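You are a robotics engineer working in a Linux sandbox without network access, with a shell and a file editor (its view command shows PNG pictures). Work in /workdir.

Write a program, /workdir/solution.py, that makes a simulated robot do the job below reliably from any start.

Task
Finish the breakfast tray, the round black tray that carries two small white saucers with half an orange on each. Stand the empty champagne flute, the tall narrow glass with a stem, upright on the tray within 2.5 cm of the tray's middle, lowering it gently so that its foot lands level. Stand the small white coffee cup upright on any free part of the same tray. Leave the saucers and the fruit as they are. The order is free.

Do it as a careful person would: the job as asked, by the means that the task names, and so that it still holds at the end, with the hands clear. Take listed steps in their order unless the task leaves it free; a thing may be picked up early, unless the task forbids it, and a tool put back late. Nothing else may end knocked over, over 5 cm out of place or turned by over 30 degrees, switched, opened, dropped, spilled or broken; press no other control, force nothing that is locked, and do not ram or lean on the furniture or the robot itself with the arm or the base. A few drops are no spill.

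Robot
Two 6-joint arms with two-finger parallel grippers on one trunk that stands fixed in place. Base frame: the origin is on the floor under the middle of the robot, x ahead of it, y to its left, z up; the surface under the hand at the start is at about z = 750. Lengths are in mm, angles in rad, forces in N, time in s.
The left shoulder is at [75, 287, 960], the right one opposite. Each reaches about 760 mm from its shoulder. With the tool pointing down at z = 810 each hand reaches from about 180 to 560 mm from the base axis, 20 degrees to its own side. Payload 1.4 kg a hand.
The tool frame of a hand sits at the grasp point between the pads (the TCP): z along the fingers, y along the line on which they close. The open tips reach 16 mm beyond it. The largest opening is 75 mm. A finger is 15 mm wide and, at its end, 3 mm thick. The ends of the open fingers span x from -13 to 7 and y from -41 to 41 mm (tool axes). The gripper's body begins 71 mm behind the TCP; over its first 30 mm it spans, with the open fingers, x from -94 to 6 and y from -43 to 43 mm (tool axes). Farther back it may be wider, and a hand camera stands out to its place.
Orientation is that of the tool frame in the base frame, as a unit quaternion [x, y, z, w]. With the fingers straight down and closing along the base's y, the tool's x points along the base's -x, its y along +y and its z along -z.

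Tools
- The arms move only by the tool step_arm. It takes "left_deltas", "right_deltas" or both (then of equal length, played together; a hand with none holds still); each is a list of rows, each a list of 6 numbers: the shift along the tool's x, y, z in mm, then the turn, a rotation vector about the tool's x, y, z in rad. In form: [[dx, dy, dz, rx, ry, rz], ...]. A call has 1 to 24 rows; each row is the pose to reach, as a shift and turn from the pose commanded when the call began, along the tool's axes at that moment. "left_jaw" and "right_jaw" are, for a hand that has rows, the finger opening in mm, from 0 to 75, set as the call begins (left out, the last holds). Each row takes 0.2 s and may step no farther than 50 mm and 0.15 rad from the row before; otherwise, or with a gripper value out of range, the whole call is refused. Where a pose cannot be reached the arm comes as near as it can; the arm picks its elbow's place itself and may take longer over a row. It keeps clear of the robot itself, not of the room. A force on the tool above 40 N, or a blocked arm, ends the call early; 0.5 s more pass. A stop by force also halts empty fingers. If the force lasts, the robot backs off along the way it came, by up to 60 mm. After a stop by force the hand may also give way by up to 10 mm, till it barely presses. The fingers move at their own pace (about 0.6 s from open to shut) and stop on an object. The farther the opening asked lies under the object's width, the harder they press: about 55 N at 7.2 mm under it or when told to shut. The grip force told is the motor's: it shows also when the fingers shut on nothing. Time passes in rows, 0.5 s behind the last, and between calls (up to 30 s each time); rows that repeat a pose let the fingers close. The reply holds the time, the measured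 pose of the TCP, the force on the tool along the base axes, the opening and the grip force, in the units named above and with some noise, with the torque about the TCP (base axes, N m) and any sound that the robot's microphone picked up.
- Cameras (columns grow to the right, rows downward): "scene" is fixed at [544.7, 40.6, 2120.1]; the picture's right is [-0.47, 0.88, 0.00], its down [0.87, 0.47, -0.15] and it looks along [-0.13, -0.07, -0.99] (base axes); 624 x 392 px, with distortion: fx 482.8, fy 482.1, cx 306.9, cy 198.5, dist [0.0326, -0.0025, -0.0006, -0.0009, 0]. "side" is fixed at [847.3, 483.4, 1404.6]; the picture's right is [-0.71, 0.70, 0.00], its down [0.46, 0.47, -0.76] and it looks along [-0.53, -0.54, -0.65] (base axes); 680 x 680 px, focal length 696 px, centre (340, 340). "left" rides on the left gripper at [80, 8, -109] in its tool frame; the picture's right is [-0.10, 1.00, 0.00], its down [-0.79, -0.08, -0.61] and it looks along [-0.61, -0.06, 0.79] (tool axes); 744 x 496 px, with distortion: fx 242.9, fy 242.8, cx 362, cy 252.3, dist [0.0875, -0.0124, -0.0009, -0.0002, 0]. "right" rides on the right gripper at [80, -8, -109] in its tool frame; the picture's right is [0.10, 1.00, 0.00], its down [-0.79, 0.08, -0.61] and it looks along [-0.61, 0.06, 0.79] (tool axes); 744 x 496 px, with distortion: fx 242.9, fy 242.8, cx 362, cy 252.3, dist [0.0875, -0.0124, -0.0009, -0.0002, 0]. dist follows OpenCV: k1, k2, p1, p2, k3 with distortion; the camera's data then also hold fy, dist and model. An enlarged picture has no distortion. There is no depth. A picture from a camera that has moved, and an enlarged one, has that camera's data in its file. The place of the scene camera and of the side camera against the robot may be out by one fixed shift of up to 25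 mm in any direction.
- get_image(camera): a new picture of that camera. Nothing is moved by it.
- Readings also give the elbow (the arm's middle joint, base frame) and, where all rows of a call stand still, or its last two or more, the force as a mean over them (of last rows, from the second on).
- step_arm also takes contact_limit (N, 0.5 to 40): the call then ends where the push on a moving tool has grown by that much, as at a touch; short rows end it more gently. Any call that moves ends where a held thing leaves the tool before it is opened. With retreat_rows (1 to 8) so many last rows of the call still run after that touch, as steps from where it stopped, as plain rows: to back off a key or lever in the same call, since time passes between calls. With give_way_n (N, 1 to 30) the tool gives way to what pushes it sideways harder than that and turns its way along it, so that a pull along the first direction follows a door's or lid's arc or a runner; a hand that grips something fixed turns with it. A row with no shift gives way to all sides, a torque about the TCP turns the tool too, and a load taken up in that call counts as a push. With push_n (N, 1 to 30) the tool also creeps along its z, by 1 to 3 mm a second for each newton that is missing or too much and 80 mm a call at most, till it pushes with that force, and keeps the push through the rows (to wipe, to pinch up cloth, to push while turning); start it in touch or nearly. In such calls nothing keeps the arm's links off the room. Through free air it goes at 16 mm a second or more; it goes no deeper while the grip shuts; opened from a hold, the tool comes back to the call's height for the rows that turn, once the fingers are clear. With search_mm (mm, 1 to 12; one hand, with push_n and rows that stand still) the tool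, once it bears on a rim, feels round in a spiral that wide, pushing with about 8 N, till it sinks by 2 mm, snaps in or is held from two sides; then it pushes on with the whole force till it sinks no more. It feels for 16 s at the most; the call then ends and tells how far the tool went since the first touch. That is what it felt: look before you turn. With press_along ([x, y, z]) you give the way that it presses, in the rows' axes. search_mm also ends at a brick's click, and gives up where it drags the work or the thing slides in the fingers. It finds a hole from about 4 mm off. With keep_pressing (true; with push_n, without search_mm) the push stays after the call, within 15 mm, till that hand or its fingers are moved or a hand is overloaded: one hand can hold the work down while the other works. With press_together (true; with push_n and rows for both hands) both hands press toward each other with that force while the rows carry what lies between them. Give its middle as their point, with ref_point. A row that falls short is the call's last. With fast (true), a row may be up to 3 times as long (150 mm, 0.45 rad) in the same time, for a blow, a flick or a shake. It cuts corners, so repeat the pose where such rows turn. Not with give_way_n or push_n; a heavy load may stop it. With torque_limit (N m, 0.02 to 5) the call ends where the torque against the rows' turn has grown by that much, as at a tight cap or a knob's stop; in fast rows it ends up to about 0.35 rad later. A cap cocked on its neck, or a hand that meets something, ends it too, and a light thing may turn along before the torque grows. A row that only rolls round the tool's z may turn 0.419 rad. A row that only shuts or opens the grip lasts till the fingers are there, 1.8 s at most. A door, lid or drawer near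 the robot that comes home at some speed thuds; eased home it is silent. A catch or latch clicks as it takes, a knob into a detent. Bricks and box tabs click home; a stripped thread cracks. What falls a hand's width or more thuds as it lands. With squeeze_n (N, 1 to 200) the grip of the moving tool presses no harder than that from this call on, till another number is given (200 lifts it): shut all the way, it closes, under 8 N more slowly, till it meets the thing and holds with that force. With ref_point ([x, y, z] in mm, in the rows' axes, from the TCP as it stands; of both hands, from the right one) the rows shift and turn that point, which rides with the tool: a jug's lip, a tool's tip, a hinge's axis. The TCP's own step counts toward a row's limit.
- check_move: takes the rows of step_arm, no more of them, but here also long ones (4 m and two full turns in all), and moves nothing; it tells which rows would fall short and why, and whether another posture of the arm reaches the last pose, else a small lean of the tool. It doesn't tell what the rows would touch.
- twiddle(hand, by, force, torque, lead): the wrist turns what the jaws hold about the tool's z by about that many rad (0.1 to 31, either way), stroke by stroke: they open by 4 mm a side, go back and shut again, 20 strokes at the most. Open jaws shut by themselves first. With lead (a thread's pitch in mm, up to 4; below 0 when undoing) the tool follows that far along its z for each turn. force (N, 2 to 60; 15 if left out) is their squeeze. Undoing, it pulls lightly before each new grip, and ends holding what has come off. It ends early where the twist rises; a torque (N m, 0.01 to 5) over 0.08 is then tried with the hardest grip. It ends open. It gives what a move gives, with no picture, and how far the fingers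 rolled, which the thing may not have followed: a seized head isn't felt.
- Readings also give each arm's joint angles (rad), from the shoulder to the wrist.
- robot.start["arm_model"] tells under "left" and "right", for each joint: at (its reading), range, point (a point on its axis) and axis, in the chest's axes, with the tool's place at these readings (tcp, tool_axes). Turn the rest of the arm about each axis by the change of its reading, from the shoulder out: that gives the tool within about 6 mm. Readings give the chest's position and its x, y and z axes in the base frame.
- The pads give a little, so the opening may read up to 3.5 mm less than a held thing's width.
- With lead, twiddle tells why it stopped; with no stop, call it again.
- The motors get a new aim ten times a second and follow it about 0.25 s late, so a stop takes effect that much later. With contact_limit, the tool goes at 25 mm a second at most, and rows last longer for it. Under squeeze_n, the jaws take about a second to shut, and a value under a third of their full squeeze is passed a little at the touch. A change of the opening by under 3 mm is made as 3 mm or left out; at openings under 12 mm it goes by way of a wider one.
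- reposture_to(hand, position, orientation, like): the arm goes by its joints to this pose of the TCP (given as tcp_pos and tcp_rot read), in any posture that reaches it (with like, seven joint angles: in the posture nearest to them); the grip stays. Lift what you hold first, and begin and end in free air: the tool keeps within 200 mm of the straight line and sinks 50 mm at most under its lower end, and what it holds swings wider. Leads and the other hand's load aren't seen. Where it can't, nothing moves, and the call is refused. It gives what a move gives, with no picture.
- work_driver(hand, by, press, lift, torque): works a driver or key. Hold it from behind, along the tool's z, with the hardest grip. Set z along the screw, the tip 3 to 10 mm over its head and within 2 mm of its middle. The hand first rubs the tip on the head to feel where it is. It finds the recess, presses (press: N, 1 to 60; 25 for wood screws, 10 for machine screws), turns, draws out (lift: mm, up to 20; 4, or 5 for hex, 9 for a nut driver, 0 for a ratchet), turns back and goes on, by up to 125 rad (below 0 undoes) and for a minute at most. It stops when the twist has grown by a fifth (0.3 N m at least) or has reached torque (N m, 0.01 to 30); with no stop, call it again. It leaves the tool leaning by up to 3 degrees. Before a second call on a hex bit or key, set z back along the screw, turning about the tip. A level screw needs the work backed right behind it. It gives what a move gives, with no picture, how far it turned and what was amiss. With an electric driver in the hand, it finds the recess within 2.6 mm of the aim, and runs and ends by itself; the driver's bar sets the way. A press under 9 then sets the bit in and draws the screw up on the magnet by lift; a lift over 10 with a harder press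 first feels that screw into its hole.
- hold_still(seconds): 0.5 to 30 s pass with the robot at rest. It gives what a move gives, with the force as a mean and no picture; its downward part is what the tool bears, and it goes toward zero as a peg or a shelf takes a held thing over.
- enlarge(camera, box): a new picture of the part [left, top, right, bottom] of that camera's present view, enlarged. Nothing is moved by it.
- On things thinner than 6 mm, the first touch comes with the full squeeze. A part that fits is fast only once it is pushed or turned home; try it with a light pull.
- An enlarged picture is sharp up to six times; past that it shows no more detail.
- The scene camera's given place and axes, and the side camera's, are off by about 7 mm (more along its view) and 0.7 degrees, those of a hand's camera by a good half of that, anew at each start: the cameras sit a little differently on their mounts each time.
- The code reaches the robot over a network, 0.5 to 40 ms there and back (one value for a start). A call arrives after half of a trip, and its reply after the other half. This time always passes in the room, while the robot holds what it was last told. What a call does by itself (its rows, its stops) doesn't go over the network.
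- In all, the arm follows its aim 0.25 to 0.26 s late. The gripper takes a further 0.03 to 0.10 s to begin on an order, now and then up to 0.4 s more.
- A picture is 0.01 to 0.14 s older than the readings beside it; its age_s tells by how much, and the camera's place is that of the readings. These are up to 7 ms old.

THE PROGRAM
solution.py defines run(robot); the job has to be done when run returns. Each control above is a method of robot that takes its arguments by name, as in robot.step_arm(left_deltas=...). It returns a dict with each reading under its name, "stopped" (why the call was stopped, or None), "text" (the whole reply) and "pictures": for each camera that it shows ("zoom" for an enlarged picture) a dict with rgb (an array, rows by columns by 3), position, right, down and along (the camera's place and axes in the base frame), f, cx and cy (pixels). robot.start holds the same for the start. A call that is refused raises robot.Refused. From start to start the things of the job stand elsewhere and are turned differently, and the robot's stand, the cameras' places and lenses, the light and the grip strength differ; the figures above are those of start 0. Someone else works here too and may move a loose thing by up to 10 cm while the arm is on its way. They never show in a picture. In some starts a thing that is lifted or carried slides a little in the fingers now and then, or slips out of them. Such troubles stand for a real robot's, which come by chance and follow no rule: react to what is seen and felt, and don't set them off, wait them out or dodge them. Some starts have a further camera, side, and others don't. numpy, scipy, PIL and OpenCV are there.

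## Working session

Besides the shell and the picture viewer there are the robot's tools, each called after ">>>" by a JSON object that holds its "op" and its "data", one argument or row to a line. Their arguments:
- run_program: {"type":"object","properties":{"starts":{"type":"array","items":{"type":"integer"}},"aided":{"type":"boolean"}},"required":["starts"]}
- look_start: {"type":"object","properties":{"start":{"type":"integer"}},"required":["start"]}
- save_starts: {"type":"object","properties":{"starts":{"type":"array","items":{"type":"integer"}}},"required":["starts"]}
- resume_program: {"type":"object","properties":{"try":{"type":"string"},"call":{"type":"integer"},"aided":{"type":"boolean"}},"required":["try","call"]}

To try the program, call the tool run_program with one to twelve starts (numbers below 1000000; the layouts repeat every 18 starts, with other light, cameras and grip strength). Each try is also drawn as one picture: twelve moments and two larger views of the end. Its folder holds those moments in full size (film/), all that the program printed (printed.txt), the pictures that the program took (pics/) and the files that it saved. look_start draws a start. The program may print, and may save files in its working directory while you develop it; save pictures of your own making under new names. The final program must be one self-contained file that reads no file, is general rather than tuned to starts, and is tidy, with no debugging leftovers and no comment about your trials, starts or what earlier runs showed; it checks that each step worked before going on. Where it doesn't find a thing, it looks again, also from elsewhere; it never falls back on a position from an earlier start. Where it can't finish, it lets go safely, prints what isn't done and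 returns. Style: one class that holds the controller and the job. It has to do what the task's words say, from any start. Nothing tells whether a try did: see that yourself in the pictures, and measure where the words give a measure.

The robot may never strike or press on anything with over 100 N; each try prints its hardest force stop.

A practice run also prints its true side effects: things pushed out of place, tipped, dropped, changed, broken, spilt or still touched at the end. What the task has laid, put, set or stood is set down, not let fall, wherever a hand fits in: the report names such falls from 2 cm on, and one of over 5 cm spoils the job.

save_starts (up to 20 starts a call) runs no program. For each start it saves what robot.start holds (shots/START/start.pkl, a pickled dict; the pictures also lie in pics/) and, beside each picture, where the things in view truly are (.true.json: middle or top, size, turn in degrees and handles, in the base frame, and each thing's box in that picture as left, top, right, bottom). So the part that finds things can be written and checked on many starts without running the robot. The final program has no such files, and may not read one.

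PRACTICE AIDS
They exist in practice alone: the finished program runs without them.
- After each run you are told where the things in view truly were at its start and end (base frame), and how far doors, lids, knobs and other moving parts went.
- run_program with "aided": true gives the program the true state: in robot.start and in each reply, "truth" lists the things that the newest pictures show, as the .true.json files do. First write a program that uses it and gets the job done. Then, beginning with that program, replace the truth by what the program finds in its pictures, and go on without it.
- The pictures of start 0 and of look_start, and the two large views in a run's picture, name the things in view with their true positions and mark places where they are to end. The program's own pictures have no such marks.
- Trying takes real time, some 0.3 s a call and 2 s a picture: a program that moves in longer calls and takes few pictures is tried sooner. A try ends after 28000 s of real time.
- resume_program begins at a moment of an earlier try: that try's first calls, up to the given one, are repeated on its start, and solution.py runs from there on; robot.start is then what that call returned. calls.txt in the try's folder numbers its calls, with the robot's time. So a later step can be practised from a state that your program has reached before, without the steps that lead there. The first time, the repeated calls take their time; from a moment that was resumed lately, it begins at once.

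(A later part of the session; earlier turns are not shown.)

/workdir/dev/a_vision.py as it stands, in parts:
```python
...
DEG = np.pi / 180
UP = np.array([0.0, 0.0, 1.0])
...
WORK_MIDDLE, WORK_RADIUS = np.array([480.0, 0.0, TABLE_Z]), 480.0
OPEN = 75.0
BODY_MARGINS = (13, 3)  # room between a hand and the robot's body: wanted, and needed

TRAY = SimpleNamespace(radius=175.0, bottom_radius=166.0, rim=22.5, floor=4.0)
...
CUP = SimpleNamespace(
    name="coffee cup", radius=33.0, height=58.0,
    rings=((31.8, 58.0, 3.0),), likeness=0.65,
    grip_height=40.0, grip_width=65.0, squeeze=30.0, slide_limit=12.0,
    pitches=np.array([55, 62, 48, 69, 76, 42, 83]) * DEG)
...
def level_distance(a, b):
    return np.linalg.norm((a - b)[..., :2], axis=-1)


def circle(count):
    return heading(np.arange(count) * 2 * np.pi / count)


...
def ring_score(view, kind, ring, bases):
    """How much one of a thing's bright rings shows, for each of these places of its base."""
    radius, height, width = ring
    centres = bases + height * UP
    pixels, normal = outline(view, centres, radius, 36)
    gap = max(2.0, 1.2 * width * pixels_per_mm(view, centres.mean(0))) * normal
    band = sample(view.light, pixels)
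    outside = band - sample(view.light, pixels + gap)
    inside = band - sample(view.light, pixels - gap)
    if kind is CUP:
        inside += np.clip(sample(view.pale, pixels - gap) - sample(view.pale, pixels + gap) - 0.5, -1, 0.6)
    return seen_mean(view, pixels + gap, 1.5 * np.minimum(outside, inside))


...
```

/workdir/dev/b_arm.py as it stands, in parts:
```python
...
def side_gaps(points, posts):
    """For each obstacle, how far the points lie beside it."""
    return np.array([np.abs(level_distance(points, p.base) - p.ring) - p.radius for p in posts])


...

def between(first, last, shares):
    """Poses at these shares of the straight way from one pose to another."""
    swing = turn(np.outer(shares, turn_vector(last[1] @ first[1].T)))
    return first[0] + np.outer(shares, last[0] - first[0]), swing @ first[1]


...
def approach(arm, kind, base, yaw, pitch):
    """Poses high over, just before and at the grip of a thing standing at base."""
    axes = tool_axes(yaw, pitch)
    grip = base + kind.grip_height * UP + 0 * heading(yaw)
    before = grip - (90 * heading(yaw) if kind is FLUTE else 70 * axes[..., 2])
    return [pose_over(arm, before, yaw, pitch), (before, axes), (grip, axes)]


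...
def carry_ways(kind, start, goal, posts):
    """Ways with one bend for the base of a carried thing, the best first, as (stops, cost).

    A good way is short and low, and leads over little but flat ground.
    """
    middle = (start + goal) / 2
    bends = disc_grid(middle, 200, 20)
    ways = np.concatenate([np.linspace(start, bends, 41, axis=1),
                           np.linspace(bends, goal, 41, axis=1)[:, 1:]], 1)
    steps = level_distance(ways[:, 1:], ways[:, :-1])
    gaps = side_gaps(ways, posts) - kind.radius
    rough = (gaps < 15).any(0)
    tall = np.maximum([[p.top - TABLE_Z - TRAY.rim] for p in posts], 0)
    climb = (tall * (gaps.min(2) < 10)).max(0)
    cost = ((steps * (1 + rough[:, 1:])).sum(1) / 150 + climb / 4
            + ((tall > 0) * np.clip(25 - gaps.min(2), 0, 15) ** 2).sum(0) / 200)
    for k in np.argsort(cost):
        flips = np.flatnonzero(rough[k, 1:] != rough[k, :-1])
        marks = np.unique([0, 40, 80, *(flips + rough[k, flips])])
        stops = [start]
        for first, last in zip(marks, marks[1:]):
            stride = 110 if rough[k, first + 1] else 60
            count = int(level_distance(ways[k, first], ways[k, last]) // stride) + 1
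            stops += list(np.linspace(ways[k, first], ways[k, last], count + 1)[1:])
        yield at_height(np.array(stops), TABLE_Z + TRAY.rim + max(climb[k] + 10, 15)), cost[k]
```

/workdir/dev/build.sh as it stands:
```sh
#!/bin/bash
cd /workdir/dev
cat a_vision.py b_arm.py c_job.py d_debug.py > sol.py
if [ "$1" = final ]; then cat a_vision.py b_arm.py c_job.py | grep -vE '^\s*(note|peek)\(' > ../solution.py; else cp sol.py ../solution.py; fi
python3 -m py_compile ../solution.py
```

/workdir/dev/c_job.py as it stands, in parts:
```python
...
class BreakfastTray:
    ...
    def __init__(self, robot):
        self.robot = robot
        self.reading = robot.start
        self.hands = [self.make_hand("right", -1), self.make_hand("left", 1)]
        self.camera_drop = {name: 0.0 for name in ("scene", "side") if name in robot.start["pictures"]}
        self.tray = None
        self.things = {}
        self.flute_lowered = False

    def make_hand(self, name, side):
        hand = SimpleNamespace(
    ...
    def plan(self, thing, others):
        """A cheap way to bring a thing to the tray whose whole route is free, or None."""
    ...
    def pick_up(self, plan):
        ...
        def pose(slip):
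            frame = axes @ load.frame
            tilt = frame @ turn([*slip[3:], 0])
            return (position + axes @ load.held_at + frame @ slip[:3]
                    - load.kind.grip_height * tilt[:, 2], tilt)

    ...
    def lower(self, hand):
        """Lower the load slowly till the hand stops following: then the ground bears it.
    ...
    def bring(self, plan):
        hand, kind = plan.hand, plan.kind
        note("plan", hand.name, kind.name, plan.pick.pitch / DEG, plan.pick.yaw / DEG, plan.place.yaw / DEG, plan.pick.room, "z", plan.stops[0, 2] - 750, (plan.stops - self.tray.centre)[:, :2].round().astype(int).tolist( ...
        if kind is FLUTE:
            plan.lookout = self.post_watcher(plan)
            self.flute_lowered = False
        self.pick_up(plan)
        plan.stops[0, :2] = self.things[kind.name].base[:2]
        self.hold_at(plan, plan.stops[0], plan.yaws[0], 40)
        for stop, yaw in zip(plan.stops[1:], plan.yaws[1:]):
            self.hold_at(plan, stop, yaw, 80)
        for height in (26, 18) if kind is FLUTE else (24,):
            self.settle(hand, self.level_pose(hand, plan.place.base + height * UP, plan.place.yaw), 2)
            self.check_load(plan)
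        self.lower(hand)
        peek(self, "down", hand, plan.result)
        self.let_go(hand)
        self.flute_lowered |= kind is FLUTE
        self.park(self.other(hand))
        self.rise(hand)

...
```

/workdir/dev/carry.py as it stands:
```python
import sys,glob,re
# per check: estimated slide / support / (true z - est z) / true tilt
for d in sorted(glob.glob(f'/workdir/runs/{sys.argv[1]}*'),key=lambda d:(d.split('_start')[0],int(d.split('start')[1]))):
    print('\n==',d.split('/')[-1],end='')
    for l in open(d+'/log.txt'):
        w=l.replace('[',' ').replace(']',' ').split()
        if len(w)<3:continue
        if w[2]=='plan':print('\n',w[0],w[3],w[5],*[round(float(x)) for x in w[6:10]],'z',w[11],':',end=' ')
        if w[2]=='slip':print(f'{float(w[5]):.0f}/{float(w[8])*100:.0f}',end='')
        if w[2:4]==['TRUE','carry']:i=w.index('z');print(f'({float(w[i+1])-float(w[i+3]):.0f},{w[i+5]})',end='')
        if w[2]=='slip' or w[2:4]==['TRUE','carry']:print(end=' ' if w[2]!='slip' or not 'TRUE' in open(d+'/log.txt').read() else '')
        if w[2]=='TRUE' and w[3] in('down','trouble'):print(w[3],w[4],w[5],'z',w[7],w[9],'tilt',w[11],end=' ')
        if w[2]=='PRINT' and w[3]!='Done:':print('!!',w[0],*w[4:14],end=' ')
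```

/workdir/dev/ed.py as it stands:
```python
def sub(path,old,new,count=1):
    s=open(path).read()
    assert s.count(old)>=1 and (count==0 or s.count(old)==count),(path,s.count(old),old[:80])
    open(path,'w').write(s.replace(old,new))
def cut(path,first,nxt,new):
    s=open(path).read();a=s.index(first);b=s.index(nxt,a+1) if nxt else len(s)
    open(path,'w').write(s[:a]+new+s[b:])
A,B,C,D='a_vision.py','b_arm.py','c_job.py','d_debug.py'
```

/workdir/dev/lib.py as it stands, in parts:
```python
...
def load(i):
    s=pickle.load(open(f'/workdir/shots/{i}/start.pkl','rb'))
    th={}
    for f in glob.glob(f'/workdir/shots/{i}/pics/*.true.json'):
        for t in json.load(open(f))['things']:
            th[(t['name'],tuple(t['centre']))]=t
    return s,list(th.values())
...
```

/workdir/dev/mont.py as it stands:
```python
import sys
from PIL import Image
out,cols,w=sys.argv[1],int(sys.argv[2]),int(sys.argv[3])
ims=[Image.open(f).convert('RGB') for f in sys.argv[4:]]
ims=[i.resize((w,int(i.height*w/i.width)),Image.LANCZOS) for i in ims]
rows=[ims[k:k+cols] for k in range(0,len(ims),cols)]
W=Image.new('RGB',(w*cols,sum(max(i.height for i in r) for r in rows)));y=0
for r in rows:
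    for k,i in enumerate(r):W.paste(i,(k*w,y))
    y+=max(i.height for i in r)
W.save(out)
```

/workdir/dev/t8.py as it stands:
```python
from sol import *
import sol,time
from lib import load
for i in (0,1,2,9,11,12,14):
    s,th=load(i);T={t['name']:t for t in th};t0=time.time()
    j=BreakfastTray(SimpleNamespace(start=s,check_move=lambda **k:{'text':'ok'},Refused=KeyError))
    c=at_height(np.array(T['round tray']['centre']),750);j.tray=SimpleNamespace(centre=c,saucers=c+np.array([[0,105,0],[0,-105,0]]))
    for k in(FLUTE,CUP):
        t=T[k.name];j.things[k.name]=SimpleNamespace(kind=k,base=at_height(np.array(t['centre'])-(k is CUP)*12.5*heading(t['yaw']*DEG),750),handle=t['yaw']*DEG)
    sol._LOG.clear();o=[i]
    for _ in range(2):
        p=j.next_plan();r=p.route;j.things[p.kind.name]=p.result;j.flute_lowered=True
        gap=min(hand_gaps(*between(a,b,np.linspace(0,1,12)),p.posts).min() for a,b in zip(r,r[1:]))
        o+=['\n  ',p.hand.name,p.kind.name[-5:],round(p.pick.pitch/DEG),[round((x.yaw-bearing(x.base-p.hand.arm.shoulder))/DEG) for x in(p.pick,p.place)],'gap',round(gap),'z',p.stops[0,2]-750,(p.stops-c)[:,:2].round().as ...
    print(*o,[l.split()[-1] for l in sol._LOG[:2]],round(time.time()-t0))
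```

>>> {"op": "run_program", "data": {
  "starts": [19,21,23,24,27,29,32,34],
  "aided": true
}}

```text
start 19: the program ran to its end; ended at 150 s after 157 calls; force stops 0; side effects: none; picture: runs/011_start19/film.png
truly, at the start (base frame, mm): champagne flute middle [444.0, -128.0, 852.0], turned -136.0 degrees; round tray middle [480.0, 150.0, 762.0], turned 180.0 degrees; coffee cup middle [336.0, -140.0, 779.0], turned -95.0 degrees; orange half middle [480.0, 255.0, 774.0], turned 180.0 degrees; orange half middle [480.0, 45.0, 774.0], turned 180.0 degrees; saucer middle [480.0, 255.0, 756.0], turned 180.0 degrees; saucer middle [480.0, 45.0, 756.0], turned 180.0 degrees
truly, at the end (base frame, mm): champagne flute middle [484.0, 152.0, 856.0], turned -122.0 degrees; round tray middle [480.0, 150.0, 762.0], turned 180.0 degrees; coffee cup middle [373.0, 150.0, 783.0], turned -139.0 degrees; orange half middle [480.0, 255.0, 774.0], turned 180.0 degrees; saucer middle [480.0, 255.0, 756.0], turned 180.0 degrees
Done: the champagne flute stands in its place on the tray.
Done: the coffee cup stands in its place on the tray.

start 21: the program ran to its end; ended at 146 s after 281 calls; force stops 0; side effects: none; picture: runs/011_start21/film.png
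truly, at the start (base frame, mm): champagne flute middle [449.0, -163.0, 852.0], turned -155.0 degrees; round tray middle [480.0, 100.0, 762.0], turned 180.0 degrees; coffee cup middle [255.0, -172.0, 779.0], turned -41.0 degrees; orange half middle [480.0, 205.0, 774.0], turned 180.0 degrees; orange half middle [480.0, -5.0, 774.0], turned 180.0 degrees; saucer middle [480.0, 205.0, 756.0], turned 180.0 degrees; saucer middle [480.0, -5.0, 756.0], turned 180.0 degrees
truly, at the end (base frame, mm): champagne flute middle [487.0, 102.0, 856.0], turned -132.0 degrees; round tray middle [480.0, 100.0, 762.0], turned 180.0 degrees; coffee cup middle [394.0, 122.0, 783.0], turned 28.0 degrees; orange half middle [480.0, 205.0, 774.0], turned 180.0 degrees; saucer middle [480.0, 205.0, 756.0], turned 180.0 degrees
Done: the champagne flute stands in its place on the tray.
Done: the coffee cup stands in its place on the tray.

start 23: the program ran to its end; ended at 261 s after 296 calls; force stops 0; side effects: none; picture: runs/011_start23/film.png
truly, at the start (base frame, mm): champagne flute middle [579.0, -162.0, 852.0], turned -158.0 degrees; round tray middle [530.0, 100.0, 762.0], turned 180.0 degrees; coffee cup middle [416.0, -214.0, 779.0], turned -151.0 degrees; orange half middle [530.0, 205.0, 774.0], turned 180.0 degrees; orange half middle [530.0, -5.0, 774.0], turned 180.0 degrees; saucer middle [530.0, 205.0, 756.0], turned 180.0 degrees; saucer middle [530.0, -5.0, 756.0], turned 180.0 degrees
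truly, at the end (base frame, mm): champagne flute middle [538.0, 105.0, 856.0], turned -135.0 degrees; round tray middle [530.0, 100.0, 762.0], turned 180.0 degrees; coffee cup middle [429.0, 102.0, 783.0], turned -129.0 degrees; orange half middle [530.0, 205.0, 774.0], turned 180.0 degrees
Setback: the coffee cup is not where it was seen.
Setback: the coffee cup has slid in the fingers.
Setback: the champagne flute has slid in the fingers.
Done: the champagne flute stands in its place on the tray.
Done: the coffee cup stands in its place on the tray.

start 24: the program ran to its end; ended at 165 s after 206 calls; force stops 0; side effects: none; picture: runs/011_start24/film.png
truly, at the start (base frame, mm): champagne flute middle [454.0, -235.0, 852.0], turned -36.0 degrees; round tray middle [530.0, 50.0, 762.0], turned 180.0 degrees; coffee cup middle [293.0, -225.0, 779.0], turned -161.0 degrees; orange half middle [530.0, 155.0, 774.0], turned 180.0 degrees; orange half middle [530.0, -55.0, 774.0], turned 180.0 degrees; saucer middle [530.0, 155.0, 756.0], turned 180.0 degrees; saucer middle [530.0, -55.0, 756.0], turned 180.0 degrees
truly, at the end (base frame, mm): champagne flute middle [535.0, 48.0, 856.0], turned -8.0 degrees; round tray middle [530.0, 50.0, 762.0], turned 180.0 degrees; coffee cup middle [424.0, 47.0, 783.0], turned -135.0 degrees
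Setback: the coffee cup is not where it was seen.
Done: the champagne flute stands in its place on the tray.
Done: the coffee cup stands in its place on the tray.

start 27: the program ran to its end; ended at 239 s after 269 calls; force stops 0; side effects: none; picture: runs/011_start27/film.png
truly, at the start (base frame, mm): champagne flute middle [398.0, -185.0, 852.0], turned -16.0 degrees; round tray middle [530.0, 100.0, 762.0], turned 180.0 degrees; coffee cup middle [349.0, -100.0, 779.0], turned 180.0 degrees; orange half middle [530.0, -5.0, 774.0], turned 180.0 degrees; saucer middle [530.0, -5.0, 756.0], turned 180.0 degrees; orange half middle [530.0, 205.0, 774.0], turned 180.0 degrees; saucer middle [530.0, 205.0, 756.0], turned 180.0 degrees
truly, at the end (base frame, mm): champagne flute middle [538.0, 105.0, 856.0], turned -15.0 degrees; round tray middle [530.0, 100.0, 762.0], turned 180.0 degrees; coffee cup middle [423.0, 99.0, 783.0], turned -142.0 degrees
Setback: the champagne flute has slid in the fingers.
Setback: the coffee cup has slid in the fingers.
Done: the champagne flute stands in its place on the tray.
Done: the coffee cup stands in its place on the tray.

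start 29: the program ran to its end; ended at 450 s after 667 calls; force stops 0; side effects: cup tipped; picture: runs/011_start29/film.png
truly, at the start (base frame, mm): champagne flute middle [683.0, -214.0, 852.0], turned -126.0 degrees; round tray middle [580.0, 50.0, 762.0], turned 180.0 degrees; coffee cup middle [349.0, -181.0, 779.0], turned -103.0 degrees; orange half middle [580.0, 155.0, 774.0], turned 180.0 degrees; saucer middle [580.0, 155.0, 756.0], turned 180.0 degrees; orange half middle [580.0, -55.0, 774.0], turned 180.0 degrees; saucer middle [580.0, -55.0, 756.0], turned 180.0 degrees
truly, at the end (base frame, mm): champagne flute middle [587.0, 51.0, 856.0], turned -105.0 degrees; round tray middle [580.0, 50.0, 762.0], turned 180.0 degrees; coffee cup middle [467.0, -10.0, 794.0], turned -110.0 degrees
Setback: stopped in row 1 (right hand): the held thing left the tool; the commanded pose is now the measured one.
Setback: no thing that is left can be found and reached.
Setback: no thing that is left can be found and reached.
Setback: no thing that is left can be found and reached.
Setback: no thing that is left can be found and reached.
Setback: no thing that is left can be found and reached.
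Setback: no thing that is left can be found and reached.
Done: the champagne flute stands in its place on the tray.
Not done: the coffee cup does not stand in its place on the tray.

start 32: the program ran to its end; ended at 215 s after 300 calls; force stops 0; side effects: none; picture: runs/011_start32/film.png
truly, at the start (base frame, mm): champagne flute middle [492.0, -225.0, 852.0], turned 135.0 degrees; round tray middle [580.0, 50.0, 762.0], turned 180.0 degrees; coffee cup middle [375.0, -242.0, 779.0], turned 129.0 degrees; orange half middle [580.0, 155.0, 774.0], turned 180.0 degrees; saucer middle [580.0, 155.0, 756.0], turned 180.0 degrees; orange half middle [580.0, -55.0, 774.0], turned 180.0 degrees; saucer middle [580.0, -55.0, 756.0], turned 180.0 degrees
truly, at the end (base frame, mm): champagne flute middle [492.0, -225.0, 852.0], turned 135.0 degrees; round tray middle [580.0, 50.0, 762.0], turned 180.0 degrees; coffee cup middle [375.0, -242.0, 779.0], turned 129.0 degrees
Setback: the champagne flute is not where it was seen.
Setback: the champagne flute is not where it was seen.
Setback: the champagne flute is not where it was seen.
Setback: the champagne flute is not where it was seen.
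Setback: the champagne flute is not where it was seen.
Setback: the champagne flute is not where it was seen.
Setback: the champagne flute is not where it was seen.
Not done: the champagne flute does not stand in its place on the tray.
Not done: the coffee cup does not stand in its place on the tray.

start 34: the program ran to its end; ended at 202 s after 236 calls; force stops 0; side effects: none; picture: runs/011_start34/film.png
truly, at the start (base frame, mm): champagne flute middle [506.0, -260.0, 852.0], turned 154.0 degrees; round tray middle [530.0, 50.0, 762.0], turned 180.0 degrees; coffee cup middle [303.0, -232.0, 779.0], turned 23.0 degrees; orange half middle [530.0, 155.0, 774.0], turned 180.0 degrees; orange half middle [530.0, -55.0, 774.0], turned 180.0 degrees; saucer middle [530.0, 155.0, 756.0], turned 180.0 degrees; saucer middle [530.0, -55.0, 756.0], turned 180.0 degrees
truly, at the end (base frame, mm): champagne flute middle [538.0, 53.0, 856.0], turned -179.0 degrees; round tray middle [530.0, 50.0, 762.0], turned 180.0 degrees; coffee cup middle [443.0, 31.0, 783.0], turned -23.0 degrees
Setback: the champagne flute has slid in the fingers.
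Done: the champagne flute stands in its place on the tray.
Done: the coffee cup stands in its place on the tray.
```

```bash
cd /workdir/dev; python3 carry.py 011; echo; grep -n -B40 -A12 "left the tool" ../runs/011_start29/log.txt | cut -c1-220 | head -90
```

```text
== 011_start19
 38 right flute 25 33 47 13 z 37.50 : -0/77(0,3) -0/75(-0,0) -0/79(0,1) -1/77(0,1) -0/72(-1,2) -2/78(-1,1) -2/81(-1,0) -3/68(-0,0) -4/72(1,0) -3/77(0,1) -3/78(-0,0) down 3. 1. z 4.50 4.02 tilt 1 
 103 right cup 55 71 25 13 z 37.50 : 1/75(-1,2) 0/77(-0,1) 1/79(-1,1) 1/73(-1,1) 1/64(-1,1) 0/62(-1,1) 0/64(-1,1) -0/62(-1,1) -0/63(-1,1) down -106. 0. z 4.00 4.28 tilt 0 
== 011_start21
 116 right flute 25 19 43 13 z 37.50 : -2/67(1,3) -2/74(1,1) -3/71(2,2) -2/65(1,2) -2/71(-0,1) -1/72(-1,0) -2/68(0,1) -5/64(2,2) -5/69(3,0) -4/76(1,0) down 5. 1. z 4.50 2.67 tilt 1 
 231 left cup 62 -66 2 3 z 37.50 : 0/38(-1,2) 0/44(-1,1) 0/58(-0,0) 1/63(-1,1) 0/54(-0,1) 0/57(-1,2) 0/55(-0,2) -0/63(-0,1) 0/61(-0,2) down -86. 22. z 5.00 4.74 tilt 2 
== 011_start23
 38 right cup 55 13 37 13 z 37.50 : !! 42 the coffee cup is not where it was seen. 
 73 right cup 55 13 37 13 z 37.50 : 2/72(-1,2) -15/74(-2,9) !! 90 the coffee cup has slid in the fingers. trouble -43. -295. z 0.00 -0.14 tilt 0 
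 134 right cup 48 14 37 13 z 37.50 : 2/64(-1,2) 2/65(-2,3) 2/69(-2,3) 2/76(-3,3) 2/75(-2,3) 2/59(-3,3) 2/60(-2,2) 2/59(-2,3) 2/63(-2,3) down -104. -1. z 5.00 6.71 tilt 4 
 189 right flute 25 14 40 13 z 37.50 : -24/72(3,1) !! 210 the champagne flute has slid in the fingers. trouble 31. -267. z 3.50 -0.03 tilt 1 
 232 right flute 25 14 40 13 z 37.50 : -3/73(2,4) -3/74(2,1) -2/70(1,2) -2/70(1,0) -3/70(1,0) -3/71(-1,2) -4/71(1,1) -4/70(2,1) -2/68(-1,0) -3/66(1,1) -3/71(2,1) -2/77(1,0) down 5. 4. z 4.50 3.71 tilt 2 
== 011_start24
 62 right flute 25 9 36 13 z 37.50 : -1/71(0,3) -2/71(1,1) -1/74(-0,1) -0/66(-0,1) -3/57(2,2) -3/61(1,2) -4/73(0,0) -6/67(1,1) -6/61(1,1) -7/64(1,0) -6/68(0,1) down 4. -1. z 4.50 3.39 tilt 1 
 143 right cup 55 47 2 13 z 37.50 : !! 147 the coffee cup is not where it was seen. 
 160 right cup 55 4 23 13 z 37.50 : 2/69(-1,1) 2/70(-2,1) 3/69(-3,2) 2/64(-4,1) 3/59(-1,2) 2/62(-1,1) 2/64(-1,1) 3/62(-1,1) down -106. -3. z 4.00 5.44 tilt 2 
== 011_start27
 49 right flute 25 39 40 13 z 50.00 : -29/15(0,3) !! 71 the champagne flute has slid in the fingers. trouble -137. -285. z 0.50 -0.26 tilt 0 
 125 right flute 25 39 40 13 z 50.00 : -12/41(9,3) -2/65(1,8) -2/73(2,1) -2/73(2,1) -2/69(2,1) -0/56(0,1) -2/71(1,1) -4/64(3,1) -3/73(2,1) down 6. 4. z 4.50 2.57 tilt 1 
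 187 right cup 55 14 6 13 z 37.50 : -23/69(-3,8) !! 202 the coffee cup has slid in the fingers. trouble -176. -199. z 0.00 1.05 tilt 0 
 223 right cup 55 -6 27 13 z 37.50 : 2/72(-1,2) 2/72(-1,1) 2/69(-1,2) 2/64(-3,2) 2/58(0,1) 2/57(-0,1) 2/64(-1,1) 2/67(-1,1) down -108. -2. z 4.00 5.18 tilt 2 
== 011_start29
 38 right cup 55 60 29 13 z 37.50 : 0/79(-0,2) 0/78(-0,0) 0/80(0,1) 0/77(-0,1) -12/68(-2,7) -2/40(-31,41) !! 66 stopped in row 1 (right hand): the held thing left 
 142 right flute 25 6 33 13 z 37.50 : -4/71(2,4) -4/68(2,1) -2/72(2,2) -2/71(2,1) -2/69(1,0) -2/68(-0,0) -4/74(0,0) -5/74(0,2) -5/74(0,0) -3/70(-1,0) -2/70(0,1) -2/75(0,1) down 5. 0. z 4.50 4.42 tilt 1 !! 271 no thing that is left can be found and reached. !! 337 no thing that is left can be found and reached. !! 403 no thing that is left can be found and reached. !! 469 no thing that is left can be found and reached. !! 535 no thing that is left can be found and reached. !! 601 no thing that is left can be found and reached. !! 667 done: the coffee cup does not stand in its place 
== 011_start32
 37 right flute 25 12 35 13 z 37.50 : !! 46 the champagne flute is not where it was seen. 
 78 right flute 25 12 35 13 z 37.50 : !! 87 the champagne flute is not where it was seen. 
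 119 right flute 25 12 35 13 z 37.50 : !! 128 the champagne flute is not where it was seen. 
 160 right flute 25 12 35 13 z 37.50 : !! 169 the champagne flute is not where it was seen. 
 201 right flute 25 12 35 13 z 37.50 : !! 210 the champagne flute is not where it was seen. 
 242 right flute 25 12 35 13 z 37.50 : !! 251 the champagne flute is not where it was seen. 
 283 right flute 25 12 35 13 z 37.50 : !! 292 the champagne flute is not where it was seen. !! 300 done: the champagne flute does not stand in its place !! 300 done: the coffee cup does not stand in its place 
== 011_start34
 70 right cup 62 45 1 13 z 37.50 : 0/80(-1,2) 0/82(-1,1) 0/79(-0,0) 1/73(-1,1) 0/77(-2,2) 0/79(-1,2) 0/62(-1,2) 0/58(-1,2) 1/61(0,1) 1/61(-1,1) down -87. -19. z 5.00 4.96 tilt 1 
 124 right flute 25 6 36 13 z 37.50 : -28/71(3,1) !! 149 the champagne flute has slid in the fingers. trouble -43. -314. z 0.50 2.99 tilt 1 
 172 right flute 25 5 36 13 z 37.50 : -2/72(1,3) -2/69(2,0) -2/72(1,2) -2/67(1,1) -2/70(1,0) -3/68(1,0) -5/67(1,2) -4/69(0,0) -4/68(0,0) -3/70(-1,1) -3/68(1,1) -2/75(-0,1) down 5. 2. z 4.50 4.66 tilt 2 
22- 45  39.0 mount right [-3.8 -1.2 2.4] 0.90
23- 45  39.0 learn right [-0.6 0.3 -0. ] [0. 0. 0.1] [] 100 0.80
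24- 45  39.0 sight coffee cup [ 0. -1. 0.] 0.88
25- 45  39.0 learn right [ 0.1 -0. 0.1] [-0. 0. 0.] [-0.3 1. ] 120 0.69
26- 46  39.0 unmoved tray [0.3 0.1 0. ]
27- 48  41.5 miss [-0.6 0.5 0.8]
28- 50  43.4 miss [-1.8 -1. -0.7]
29- 52  45.2 miss [-0.5 -1. -0.8]
30- 53  47.7 truth coffee cup (350.0, -181.0, 779.0) 0 -103.00
31- 54  49.2 truth coffee cup (344.0, -182.0, 809.0) 2 -103.00
32- 55  49.2 learn right [-0.2 -0.4 -1.1] [-0. 0.1 -0. ] [] 36 0.82
33- 55  49.2 cupfits [(0.4, 0.79), (-0.6, 0.65), (-9.2, 0.39), (-20.9, 0.23)] 
34- 55  49.2 slip [ 0.1 -0.2 0.4] [0.2 0.4] 0.79
35- 55  49.2 TRUE carry [-236. -232.] z 30.00 est 30.36 tilt 2 est 1.92 w 65.70 26.40
36- 56  50.2 truth coffee cup (350.0, -181.0, 817.0) 0 -103.00
37- 57  50.2 learn right [-0.1 -0.3 -0.9] [-0.1 0.1 0. ] [] 35 0.81
38- 57  50.2 cupfits [(0.4, 0.78), (-2.8, 0.54), (-3.0, 0.49), (-20.1, 0.22)] 
39- 57  50.2 slip [ 0.4 -0.1 0.4] [-0.2 0.2] 0.78
40- 57  50.2 TRUE carry [-230. -231.] z 38.00 est 38.28 tilt 0 est 0.48 w 65.70 26.30
41- 58  51.6 truth coffee cup (378.0, -140.0, 820.0) 1 -109.00
42- 59  51.6 learn right [ 0. 0.6 -0.2] [-0.1 0.2 0.1] [] 36 0.85
43- 59  51.6 cupfits [(0.1, 0.8), (-1.7, 0.62), (-9.2, 0.38), (-19.6, 0.23)] 
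44- 59  51.6 slip [ 0.2 -0.4 0.1] [0. 0.2] 0.80
45- 59  51.6 TRUE carry [-202. -190.] z 41.00 est 40.96 tilt 1 est 0.64 w 65.70 26.00
46- 60  53.0 truth coffee cup (402.0, -96.0, 816.0) 1 -115.00
47- 61  53.0 learn right [1.1 0.8 0.5] [-0.1 0.3 0.1] [] 39 0.79
48- 61  53.0 cupfits [(0.3, 0.77), (-0.3, 0.71), (-18.3, 0.23), (-18.5, 0.23)] 
49- 61  53.0 slip [0.1 0.1 0.3] [0.1 0.3] 0.77
50- 61  53.0 TRUE carry [-178. -146.] z 37.00 est 37.40 tilt 1 est 0.45 w 65.70 26.30
51- 62  54.7 truth coffee cup (442.0, -37.0, 805.0) 7 -124.00
52- 63  54.7 learn right [-0. 1.8 0.4] [-0.3 0.5 0.3] [] 60 0.81
53- 63  54.7 cupfits [(0.8, 0.26), (-11.9, 0.67), (-11.9, 0.68), (-29.3, 0.13)] 
54- 63  54.7 slip [ 1.8 0.9 -11.9] [ 2.3 -5.1] 0.68
55- 63  54.7 TRUE carry [-138. -87.] z 26.00 est 28.22 tilt 7 est 5.69 w 66.90 31.90
56- 64  55.7 truth coffee cup (450.0, -33.0, 798.0) 35 -109.00
57- 65  55.7 truth coffee cup (452.0, -31.0, 796.0) 41 -107.00
58- 65  55.7 learn right [-0.1 -0.2 0.3] [ 0. -0. -0.1] [] 62 0.86
59- 65  55.7 cupfits [(-2.3, 0.4), (-8.7, 0.28), (-15.8, 0.29), (-27.3, 0.35)] 
60- 65  55.7 slip [ 8.9 -0.1 -2.3] [-1.3 5.3] 0.40
61- 65  55.7 TRUE carry [-128. -81.] z 17.00 est 48.48 tilt 41 est 10.66 w 68.00 0.10
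62: 66  57.1 TEXT step_arm stopped in row 1 (right hand): the held thing left the tool; the commanded pose is now the measured one ['stopped in row 1 (right hand): the held thing left the tool; the commanded pose is now 
63- 66  57.1 truth coffee cup (467.0, -10.0, 794.0) 71 -110.00
64: 66  57.1 PRINT Setback: stopped in row 1 (right hand): the held thing left the tool; the commanded pose is now the measured one.
65- 72  68.2 tray [575.3 29.2 750. ] 0.03 [[ 0.4 -105.2 0. ] [ -0.5 105. 0. ]]
66- 73  68.2 find champagne flute [ 680. -235. 750.] 0.86 240 0.22
67- 74  68.2 find coffee cup [ 684.5 -254.5 750. ] 0.20 357 0.18
68- 75  68.2 find coffee cup [ 854. -177.5 750. ] 0.26 18 0.15
69- 76  68.2 find coffee cup [ 675. -229.5 750. ] 0.22 330 0.30
70- 77  68.2 find coffee cup [577.5 -96.5 754. ] 0.18 333 0.32
71- 79  68.2 find coffee cup [807. 281. 750.] 0.06 135 0.08
72- 80  68.2 find coffee cup [ 712.5 -172. 750. ] 0.20 231 0.20
73- 81  68.2 find coffee cup [508. 14.5 754. ] 0.37 276 0.08
74- 82  68.2 find coffee cup [ 864. -145. 750.] 0.32 333 0.18
75- 86  74.5 find coffee cup [ 684.5 -254.5 750. ] 0.20 357 0.17
76- 87  74.5 find coffee cup [ 854. -177.5 750. ] 0.27 18 0.14
```

```bash
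cd /workdir/dev; head -50 ../runs/011_start32/log.txt | cut -c1-220; ls ../runs/011_start32/pics | head -60 | grep png | tr '\n' ' '
```

```text
  1   2.4 truth champagne flute (492.0, -225.0, 852.0) 0 135.00
  1   2.4 truth round tray (580.0, 50.0, 762.0) 0 180.00
  1   2.4 truth coffee cup (375.0, -242.0, 779.0) 0 129.00
  5   7.4 tray [576.8 60.6 750. ] 12.89 [[ -1. -105.2 0. ] [ 1.3 105. 0. ]]
  6   7.4 find champagne flute [ 485.5 -213. 750. ] 0.76 126 0.39
  7   7.4 find coffee cup [ 376.5 -237.5 750. ] 0.99 123 0.82
  9  13.7 mount right [ 4.4 -3. -2.6] 0.83
  9  13.7 learn right [-5.7 16.4 1.8] [ 1.9 -0.4 -3.7] [] 162 0.91
 12  21.3 mount left [ 0.1 -2. -6.6] 0.91
 12  21.3 learn left [-2.1 10.9 0. ] [ 0.8 -0.2 -0.8] [] 150 0.85
 25  24.7 order champagne flute 3.53 9.94
 37  24.7 order coffee cup 7.68 13.85
 37  24.7 plan right champagne flute 25.00 11.57 34.92 13 z 37.50 [[-91, -274], [-93, -238], [-95, -203], [-100, -123], [-104, -42], [-106, -17], [-53, -8], [0, 0]]
 41  34.5 mount left [ 0.6 -2.2 -6.6] 0.93
 41  34.5 learn left [0.1 1.4 1. ] [-0.5 0.2 -0. ] [] 146 0.87
 44  37.3 mount right [ 4.9 -2.5 -2.8] 0.85
 44  37.3 learn right [-1.5 -2.6 3.8] [ 0.2 -0.2 0.1] [] 145 0.90
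 44  37.3 sight champagne flute [1. 0. 0.] 0.94
 44  37.3 learn right [ 0.1 -0. -0.1] [ 0. -0. 0.] [-0.2 -0.1] 120 0.92
 46  39.3 mount right [ 4.9 -2.7 -2.4] 0.91
 46  39.3 learn right [-1.3 0. 0.7] [-0.4 -0.1 0.2] [] 129 0.68
 46  39.3 sight champagne flute [ 3. 11. 0.] -0.03
 46  39.3 PRINT Setback: the champagne flute is not where it was seen.
 52  50.5 tray [576.7 60.6 750. ] -0.11 [[ -1.1 -105.2 0. ] [ 1.4 105. 0. ]]
 53  50.5 find champagne flute [ 485.5 -213. 750. ] 0.77 126 0.39
 54  50.5 find coffee cup [ 376.5 -237.5 750. ] 0.98 123 0.80
 66  50.5 order champagne flute 3.57 9.98
 78  50.5 order coffee cup 7.68 13.86
 78  50.5 plan right champagne flute 25.00 11.57 34.92 13 z 37.50 [[-91, -274], [-93, -238], [-95, -203], [-100, -123], [-104, -43], [-106, -17], [-63, -10], [-21, -3], [-13, -2], [0, 0]]
 82  61.4 mount left [ 0.5 -2.1 -6.7] 0.92
 82  61.4 learn left [0.1 0.2 0. ] [-0. 0. -0.] [] 147 0.89
 85  64.2 mount right [ 5. -2.4 -2.8] 0.89
 85  64.2 learn right [-0.3 0.1 0.6] [ 0.1 0.1 -0.2] [] 145 0.90
 85  64.2 sight champagne flute [0. 0. 0.] 0.92
 85  64.2 learn right [ 0.2 -0.1 -0.4] [ 0. -0. 0.] [ 0.4 -0.4] 120 0.91
 87  66.2 mount right [ 4.5 -2.5 -2.1] 0.92
 87  66.2 learn right [-0.7 0.4 0.4] [-0.2 0. 0.1] [] 128 0.69
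 87  66.2 sight champagne flute [ 5. 10. 0.] -0.02
 87  66.2 PRINT Setback: the champagne flute is not where it was seen.
 93  77.3 tray [576.8 60.6 750. ] 0.08 [[ -1.1 -105.1 0. ] [ 1.3 105.1 0. ]]
 94  77.3 find champagne flute [ 485.5 -213. 750. ] 0.77 126 0.39
 95  77.3 find coffee cup [ 376.5 -237.5 750. ] 0.98 123 0.83
107  77.3 order champagne flute 3.57 9.98
119  77.3 order coffee cup 7.69 13.86
119  77.3 plan right champagne flute 25.00 11.57 34.91 13 z 37.50 [[-91, -274], [-93, -238], [-95, -203], [-100, -123], [-104, -42], [-106, -17], [-63, -10], [-21, -3], [-13, -2], [0, 0]]
123  88.5 mount left [ 0.5 -2.1 -6.7] 0.92
123  88.5 learn left [ 0.1 0.2 -0. ] [0. 0. 0.] [] 147 0.89
126  91.3 mount right [ 5. -2.6 -2.4] 0.91
126  91.3 learn right [ 0.2 -0.2 0.4] [ 0.1 0. -0.1] [] 145 0.91
126  91.3 sight champagne flute [1. 0. 0.] 0.92
000_left.png 000_right.png 000_scene.png 000_side.png 005_scene.png 006_zoom.png 007_zoom.png 008_zoom.png 011_right.png 015_left.png 046_left.png 049_right.png 052_right.png 058_scene.png 059_zoom.png 060_zoom.png 061_zoom.png 091_left.png 094_right.png 096_right.png 103_scene.png 104_zoom.png 105_zoom.png 106_zoom.png 136_left.png 139_right.png 141_right.png 148_scene.png 149_zoom.png 150_zoom.png 
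```

```bash
cd /workdir/dev; ls ../runs/011_start29/pics | grep png | head -30 | tr '\n' ' '; python3 mont.py /tmp/m.png 2 744 ../runs/011_start32/pics/049_right.png ../runs/011_start32/pics/052_right.png
```

```text
000_left.png 000_right.png 000_scene.png 000_side.png 006_scene.png 007_zoom.png 008_zoom.png 009_zoom.png 012_right.png 016_left.png 045_right.png 047_right.png 050_right.png 051_scene.png 061_right.png 064_right.png 066_right.png 068_right.png 070_right.png 073_right.png 081_scene.png 082_zoom.png 083_zoom.png 084_zoom.png 085_zoom.png 086_zoom.png 087_zoom.png 088_side.png 089_zoom.png 090_zoom.png 
```

View /tmp/m.png

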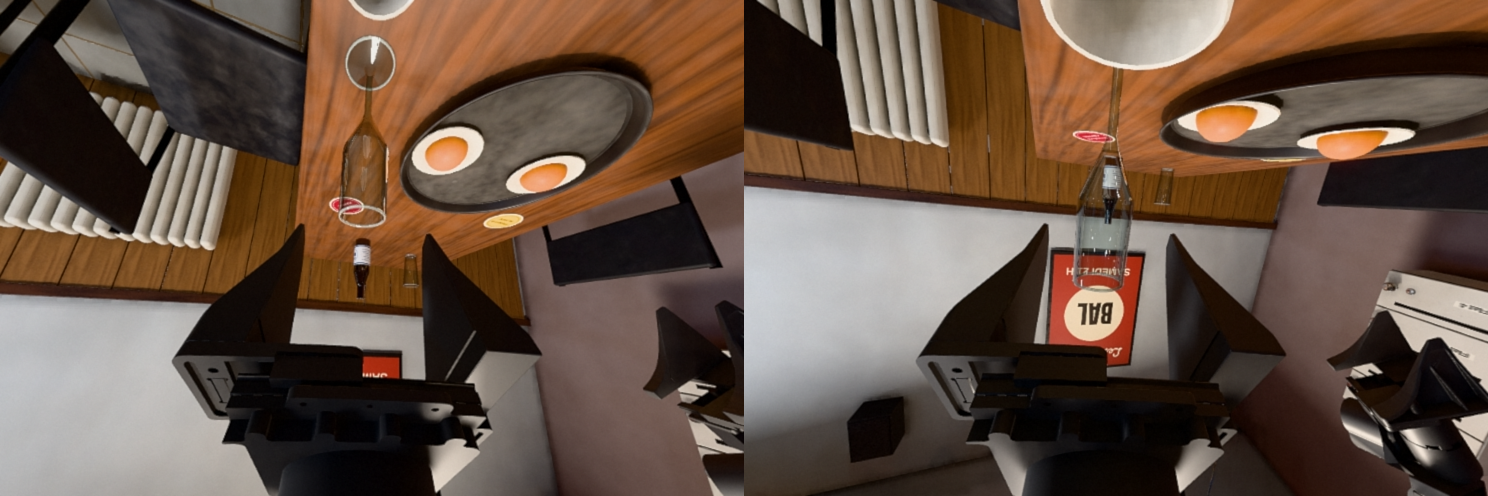

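```bash
cd /workdir/dev; P=../runs/011_start29/pics; python3 mont.py /tmp/m.png 2 700 $P/068_right.png $P/070_right.png $P/073_right.png $P/082_zoom.png; python3 - <<'EOF'
import pickle
s,rec=pickle.load(open('/workdir/runs/011_start29/rec.pkl','rb'))
for i in range(52,68):
    n,k,o=rec[i]
    if n=='step_arm': print(i+1,o['time_s'],len(k.get('right_deltas',[])),o['right_tcp_pos'],o['right_width'],o['right_finger_force'],o['right_wrist_force'],[l for l in o['text'].split('\n') if 'sound' in l.lower() or 'heard' in l.lower()])
EOF
```

```text
53 47.7 8 [350.4, -170.0, 793.2] 65.7 26.2 [-2.3, -0.8, 1.2] []
54 49.2 5 [345.5, -171.2, 823.2] 65.7 26.4 [3.0, -0.5, -4.6] []
56 50.2 2 [350.8, -170.5, 831.4] 65.7 26.3 [0.5, -0.3, -3.2] []
58 51.6 4 [379.3, -128.7, 834.4] 65.7 26.0 [2.4, -0.5, -0.6] []
60 53.0 4 [404.0, -85.7, 830.7] 65.7 26.3 [-3.0, -2.2, -0.6] []
62 54.7 5 [444.3, -30.7, 833.2] 66.9 31.9 [-0.6, -0.1, -0.2] []
64 55.7 2 [440.3, -31.6, 843.2] 68.0 0.1 [-4.4, -2.9, 0.0] []
66 57.1 4 [442.5, -29.2, 844.9] 23.9 0.0 [4.4, 2.3, -0.6] []
67 60.5 8 [443.3, -30.7, 844.6] 74.9 0.1 [-0.6, -0.1, -1.0] []
68 62.4 7 [426.7, -42.3, 885.0] 74.9 0.1 [2.5, 2.4, -0.5] []
```

View /tmp/m.png

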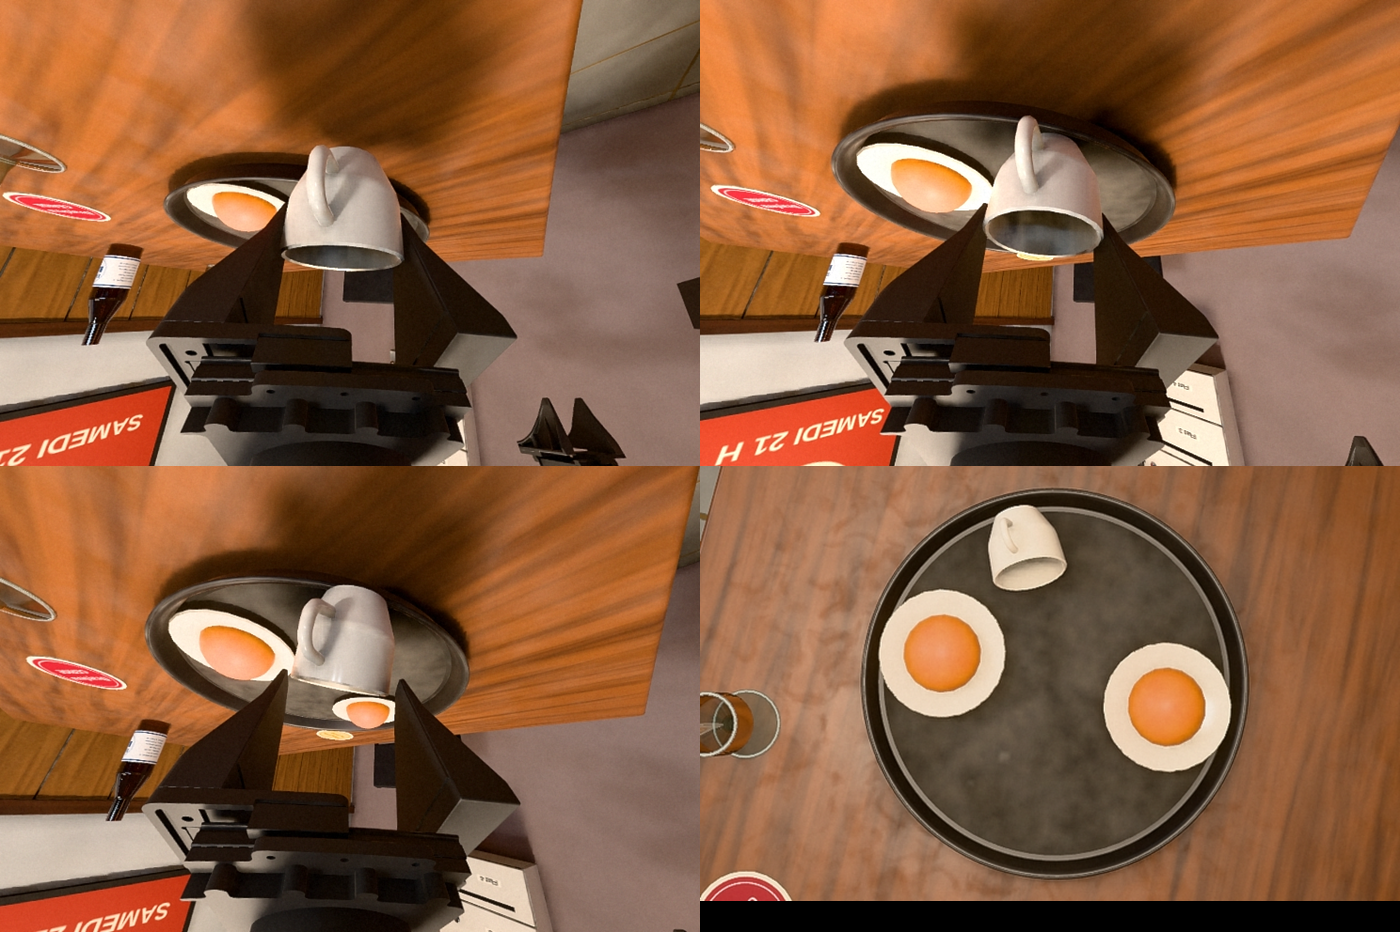

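```bash
cd /workdir/dev; cat > /tmp/e.py <<'EOF'
from ed import *
sub(B,'''def between(first, last, shares):''','''def hidden_share(pose, thing, posts):
    """How much of a thing's lowest ring the obstacles hide from the camera of a hand."""
    radius, height, _ = thing.kind.rings[0]
    rays = np.linspace(pose[0] + pose[1] @ HAND_CAMERA, thing.base + height * UP + radius * circle(12), 40)
    lower = np.array([rays[..., 2] < p.top + 5 for p in posts])
    return ((side_gaps(rays, posts) < 5) & lower).any((0, 1)).mean()


def between(first, last, shares):''')
sub(A,'OPEN = 75.0\n','OPEN = 75.0\nHAND_CAMERA = np.array([80.0, 0.0, -109.0])  # in the tool frame\n')
sub(B,'(1 + rough[:, 1:])).sum(1) / 150','(1 + 3 * rough[:, 1:])).sum(1) / 200')
sub(B,'stride = 110 if','stride = 140 if')
sub(C,'''            if kind is CUP:
                from_fingers =''','''            _, before, _ = approach(hand.arm, kind, pick.base, pick.yaw, pick.pitch)
            pick.cost += 100 * hidden_share(before, thing, posts) ** 2
            pick.cost += 10 * sum(level_distance(failed.base, pick.base) < 15
                                  and abs(failed.yaw - pick.yaw) < 15 * DEG for failed in self.failed_picks)
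            if kind is CUP:
                from_fingers =''')
sub(C,'''        self.flute_lowered = False

    def make_hand''','''        self.failed_picks = []
        self.flute_lowered = False

    def make_hand''')
sub(C,'''        self.pick_up(plan)
''','''        self.failed_picks.append(plan.pick)  # till it has worked
        self.pick_up(plan)
        self.failed_picks.pop()
''')
EOF
PYTHONPATH=. python3 /tmp/e.py && ./build.sh; python3 t8.py
```

```text
0 
   right flute 25 [10, 0] gap 41 z 37.5 [[-59, -252], [-67, -212], [-81, -136], [-96, -59], [-103, -23], [-110, 14], [-55, 7], [0, 0]] 
   right e cup 48 [0, -20] gap 30 z 37.5 [[-189, -249], [-171, -206], [-153, -163], [-101, -41], [-85, -4], [-102, 0]] ['9.74', '12.73'] 7
1 
   right flute 25 [10, 0] gap 46 z 37.5 [[-36, -278], [-45, -249], [-54, -220], [-86, -119], [-118, -19], [-109, -18], [-65, -10], [-21, -3], [-12, -2], [0, 0]] 
   right e cup 48 [40, -20] gap 20 z 37.5 [[-143, -278], [-133, -232], [-123, -187], [-95, -55], [-82, 1], [-102, 0]] ['11.79', '17.31'] 7
2 
   right e cup 55 [-40, -10] gap 30 z 37.5 [[-180, -304], [-166, -262], [-152, -221], [-138, -180], [-96, -56], [-81, -12], [-102, 0]] 
   right flute 25 [0, 0] gap 52 z 37.5 [[59, -254], [68, -211], [84, -130], [101, -50], [110, -7], [55, -4], [0, 0]] ['10.57', '10.46'] 5
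9 
   right flute 25 [-20, 0] gap 77 z 50.0 [[-132, -285], [-109, -264], [-86, -242], [-75, -212], [-38, -106], [0, 0]] 
   right e cup 55 [-20, -40] gap 38 z 37.5 [[-168, -200], [-152, -166], [-96, -53], [-94, -49], [-100, -18]] ['16.00', '19.83'] 7
11 
   right e cup 55 [40, -10] gap 32 z 37.5 [[-228, -219], [-201, -183], [-175, -148], [-99, -48], [-85, -29], [-102, 0]] 
   right flute 25 [0, 0] gap 46 z 37.5 [[103, -264], [102, -232], [100, -201], [97, -129], [94, -56], [92, -12], [46, -6], [0, 0]] ['9.50', '8.87'] 5
12 
   right e cup 55 [-20, -10] gap 30 z 37.5 [[-118, -287], [-112, -243], [-106, -200], [-90, -83], [-94, -56], [-102, 0]] 
   right flute 25 [0, 0] gap 52 z 37.5 [[20, -273], [68, -239], [115, -205], [162, -171], [210, -136], [189, -123], [94, -61], [0, 0]] ['11.51', '10.66'] 5
14 
   right flute 25 [-30, 0] gap 45 z 37.5 [[-88, -275], [-90, -240], [-92, -206], [-97, -126], [-101, -46], [-104, 2], [-52, 1], [0, 0]] 
   right e cup 55 [-40, -30] gap 38 z 37.5 [[-197, -302], [-195, -256], [-193, -211], [-191, -165], [-189, -120], [-107, -25], [-100, -18]] ['11.15', '15.98'] 7
```

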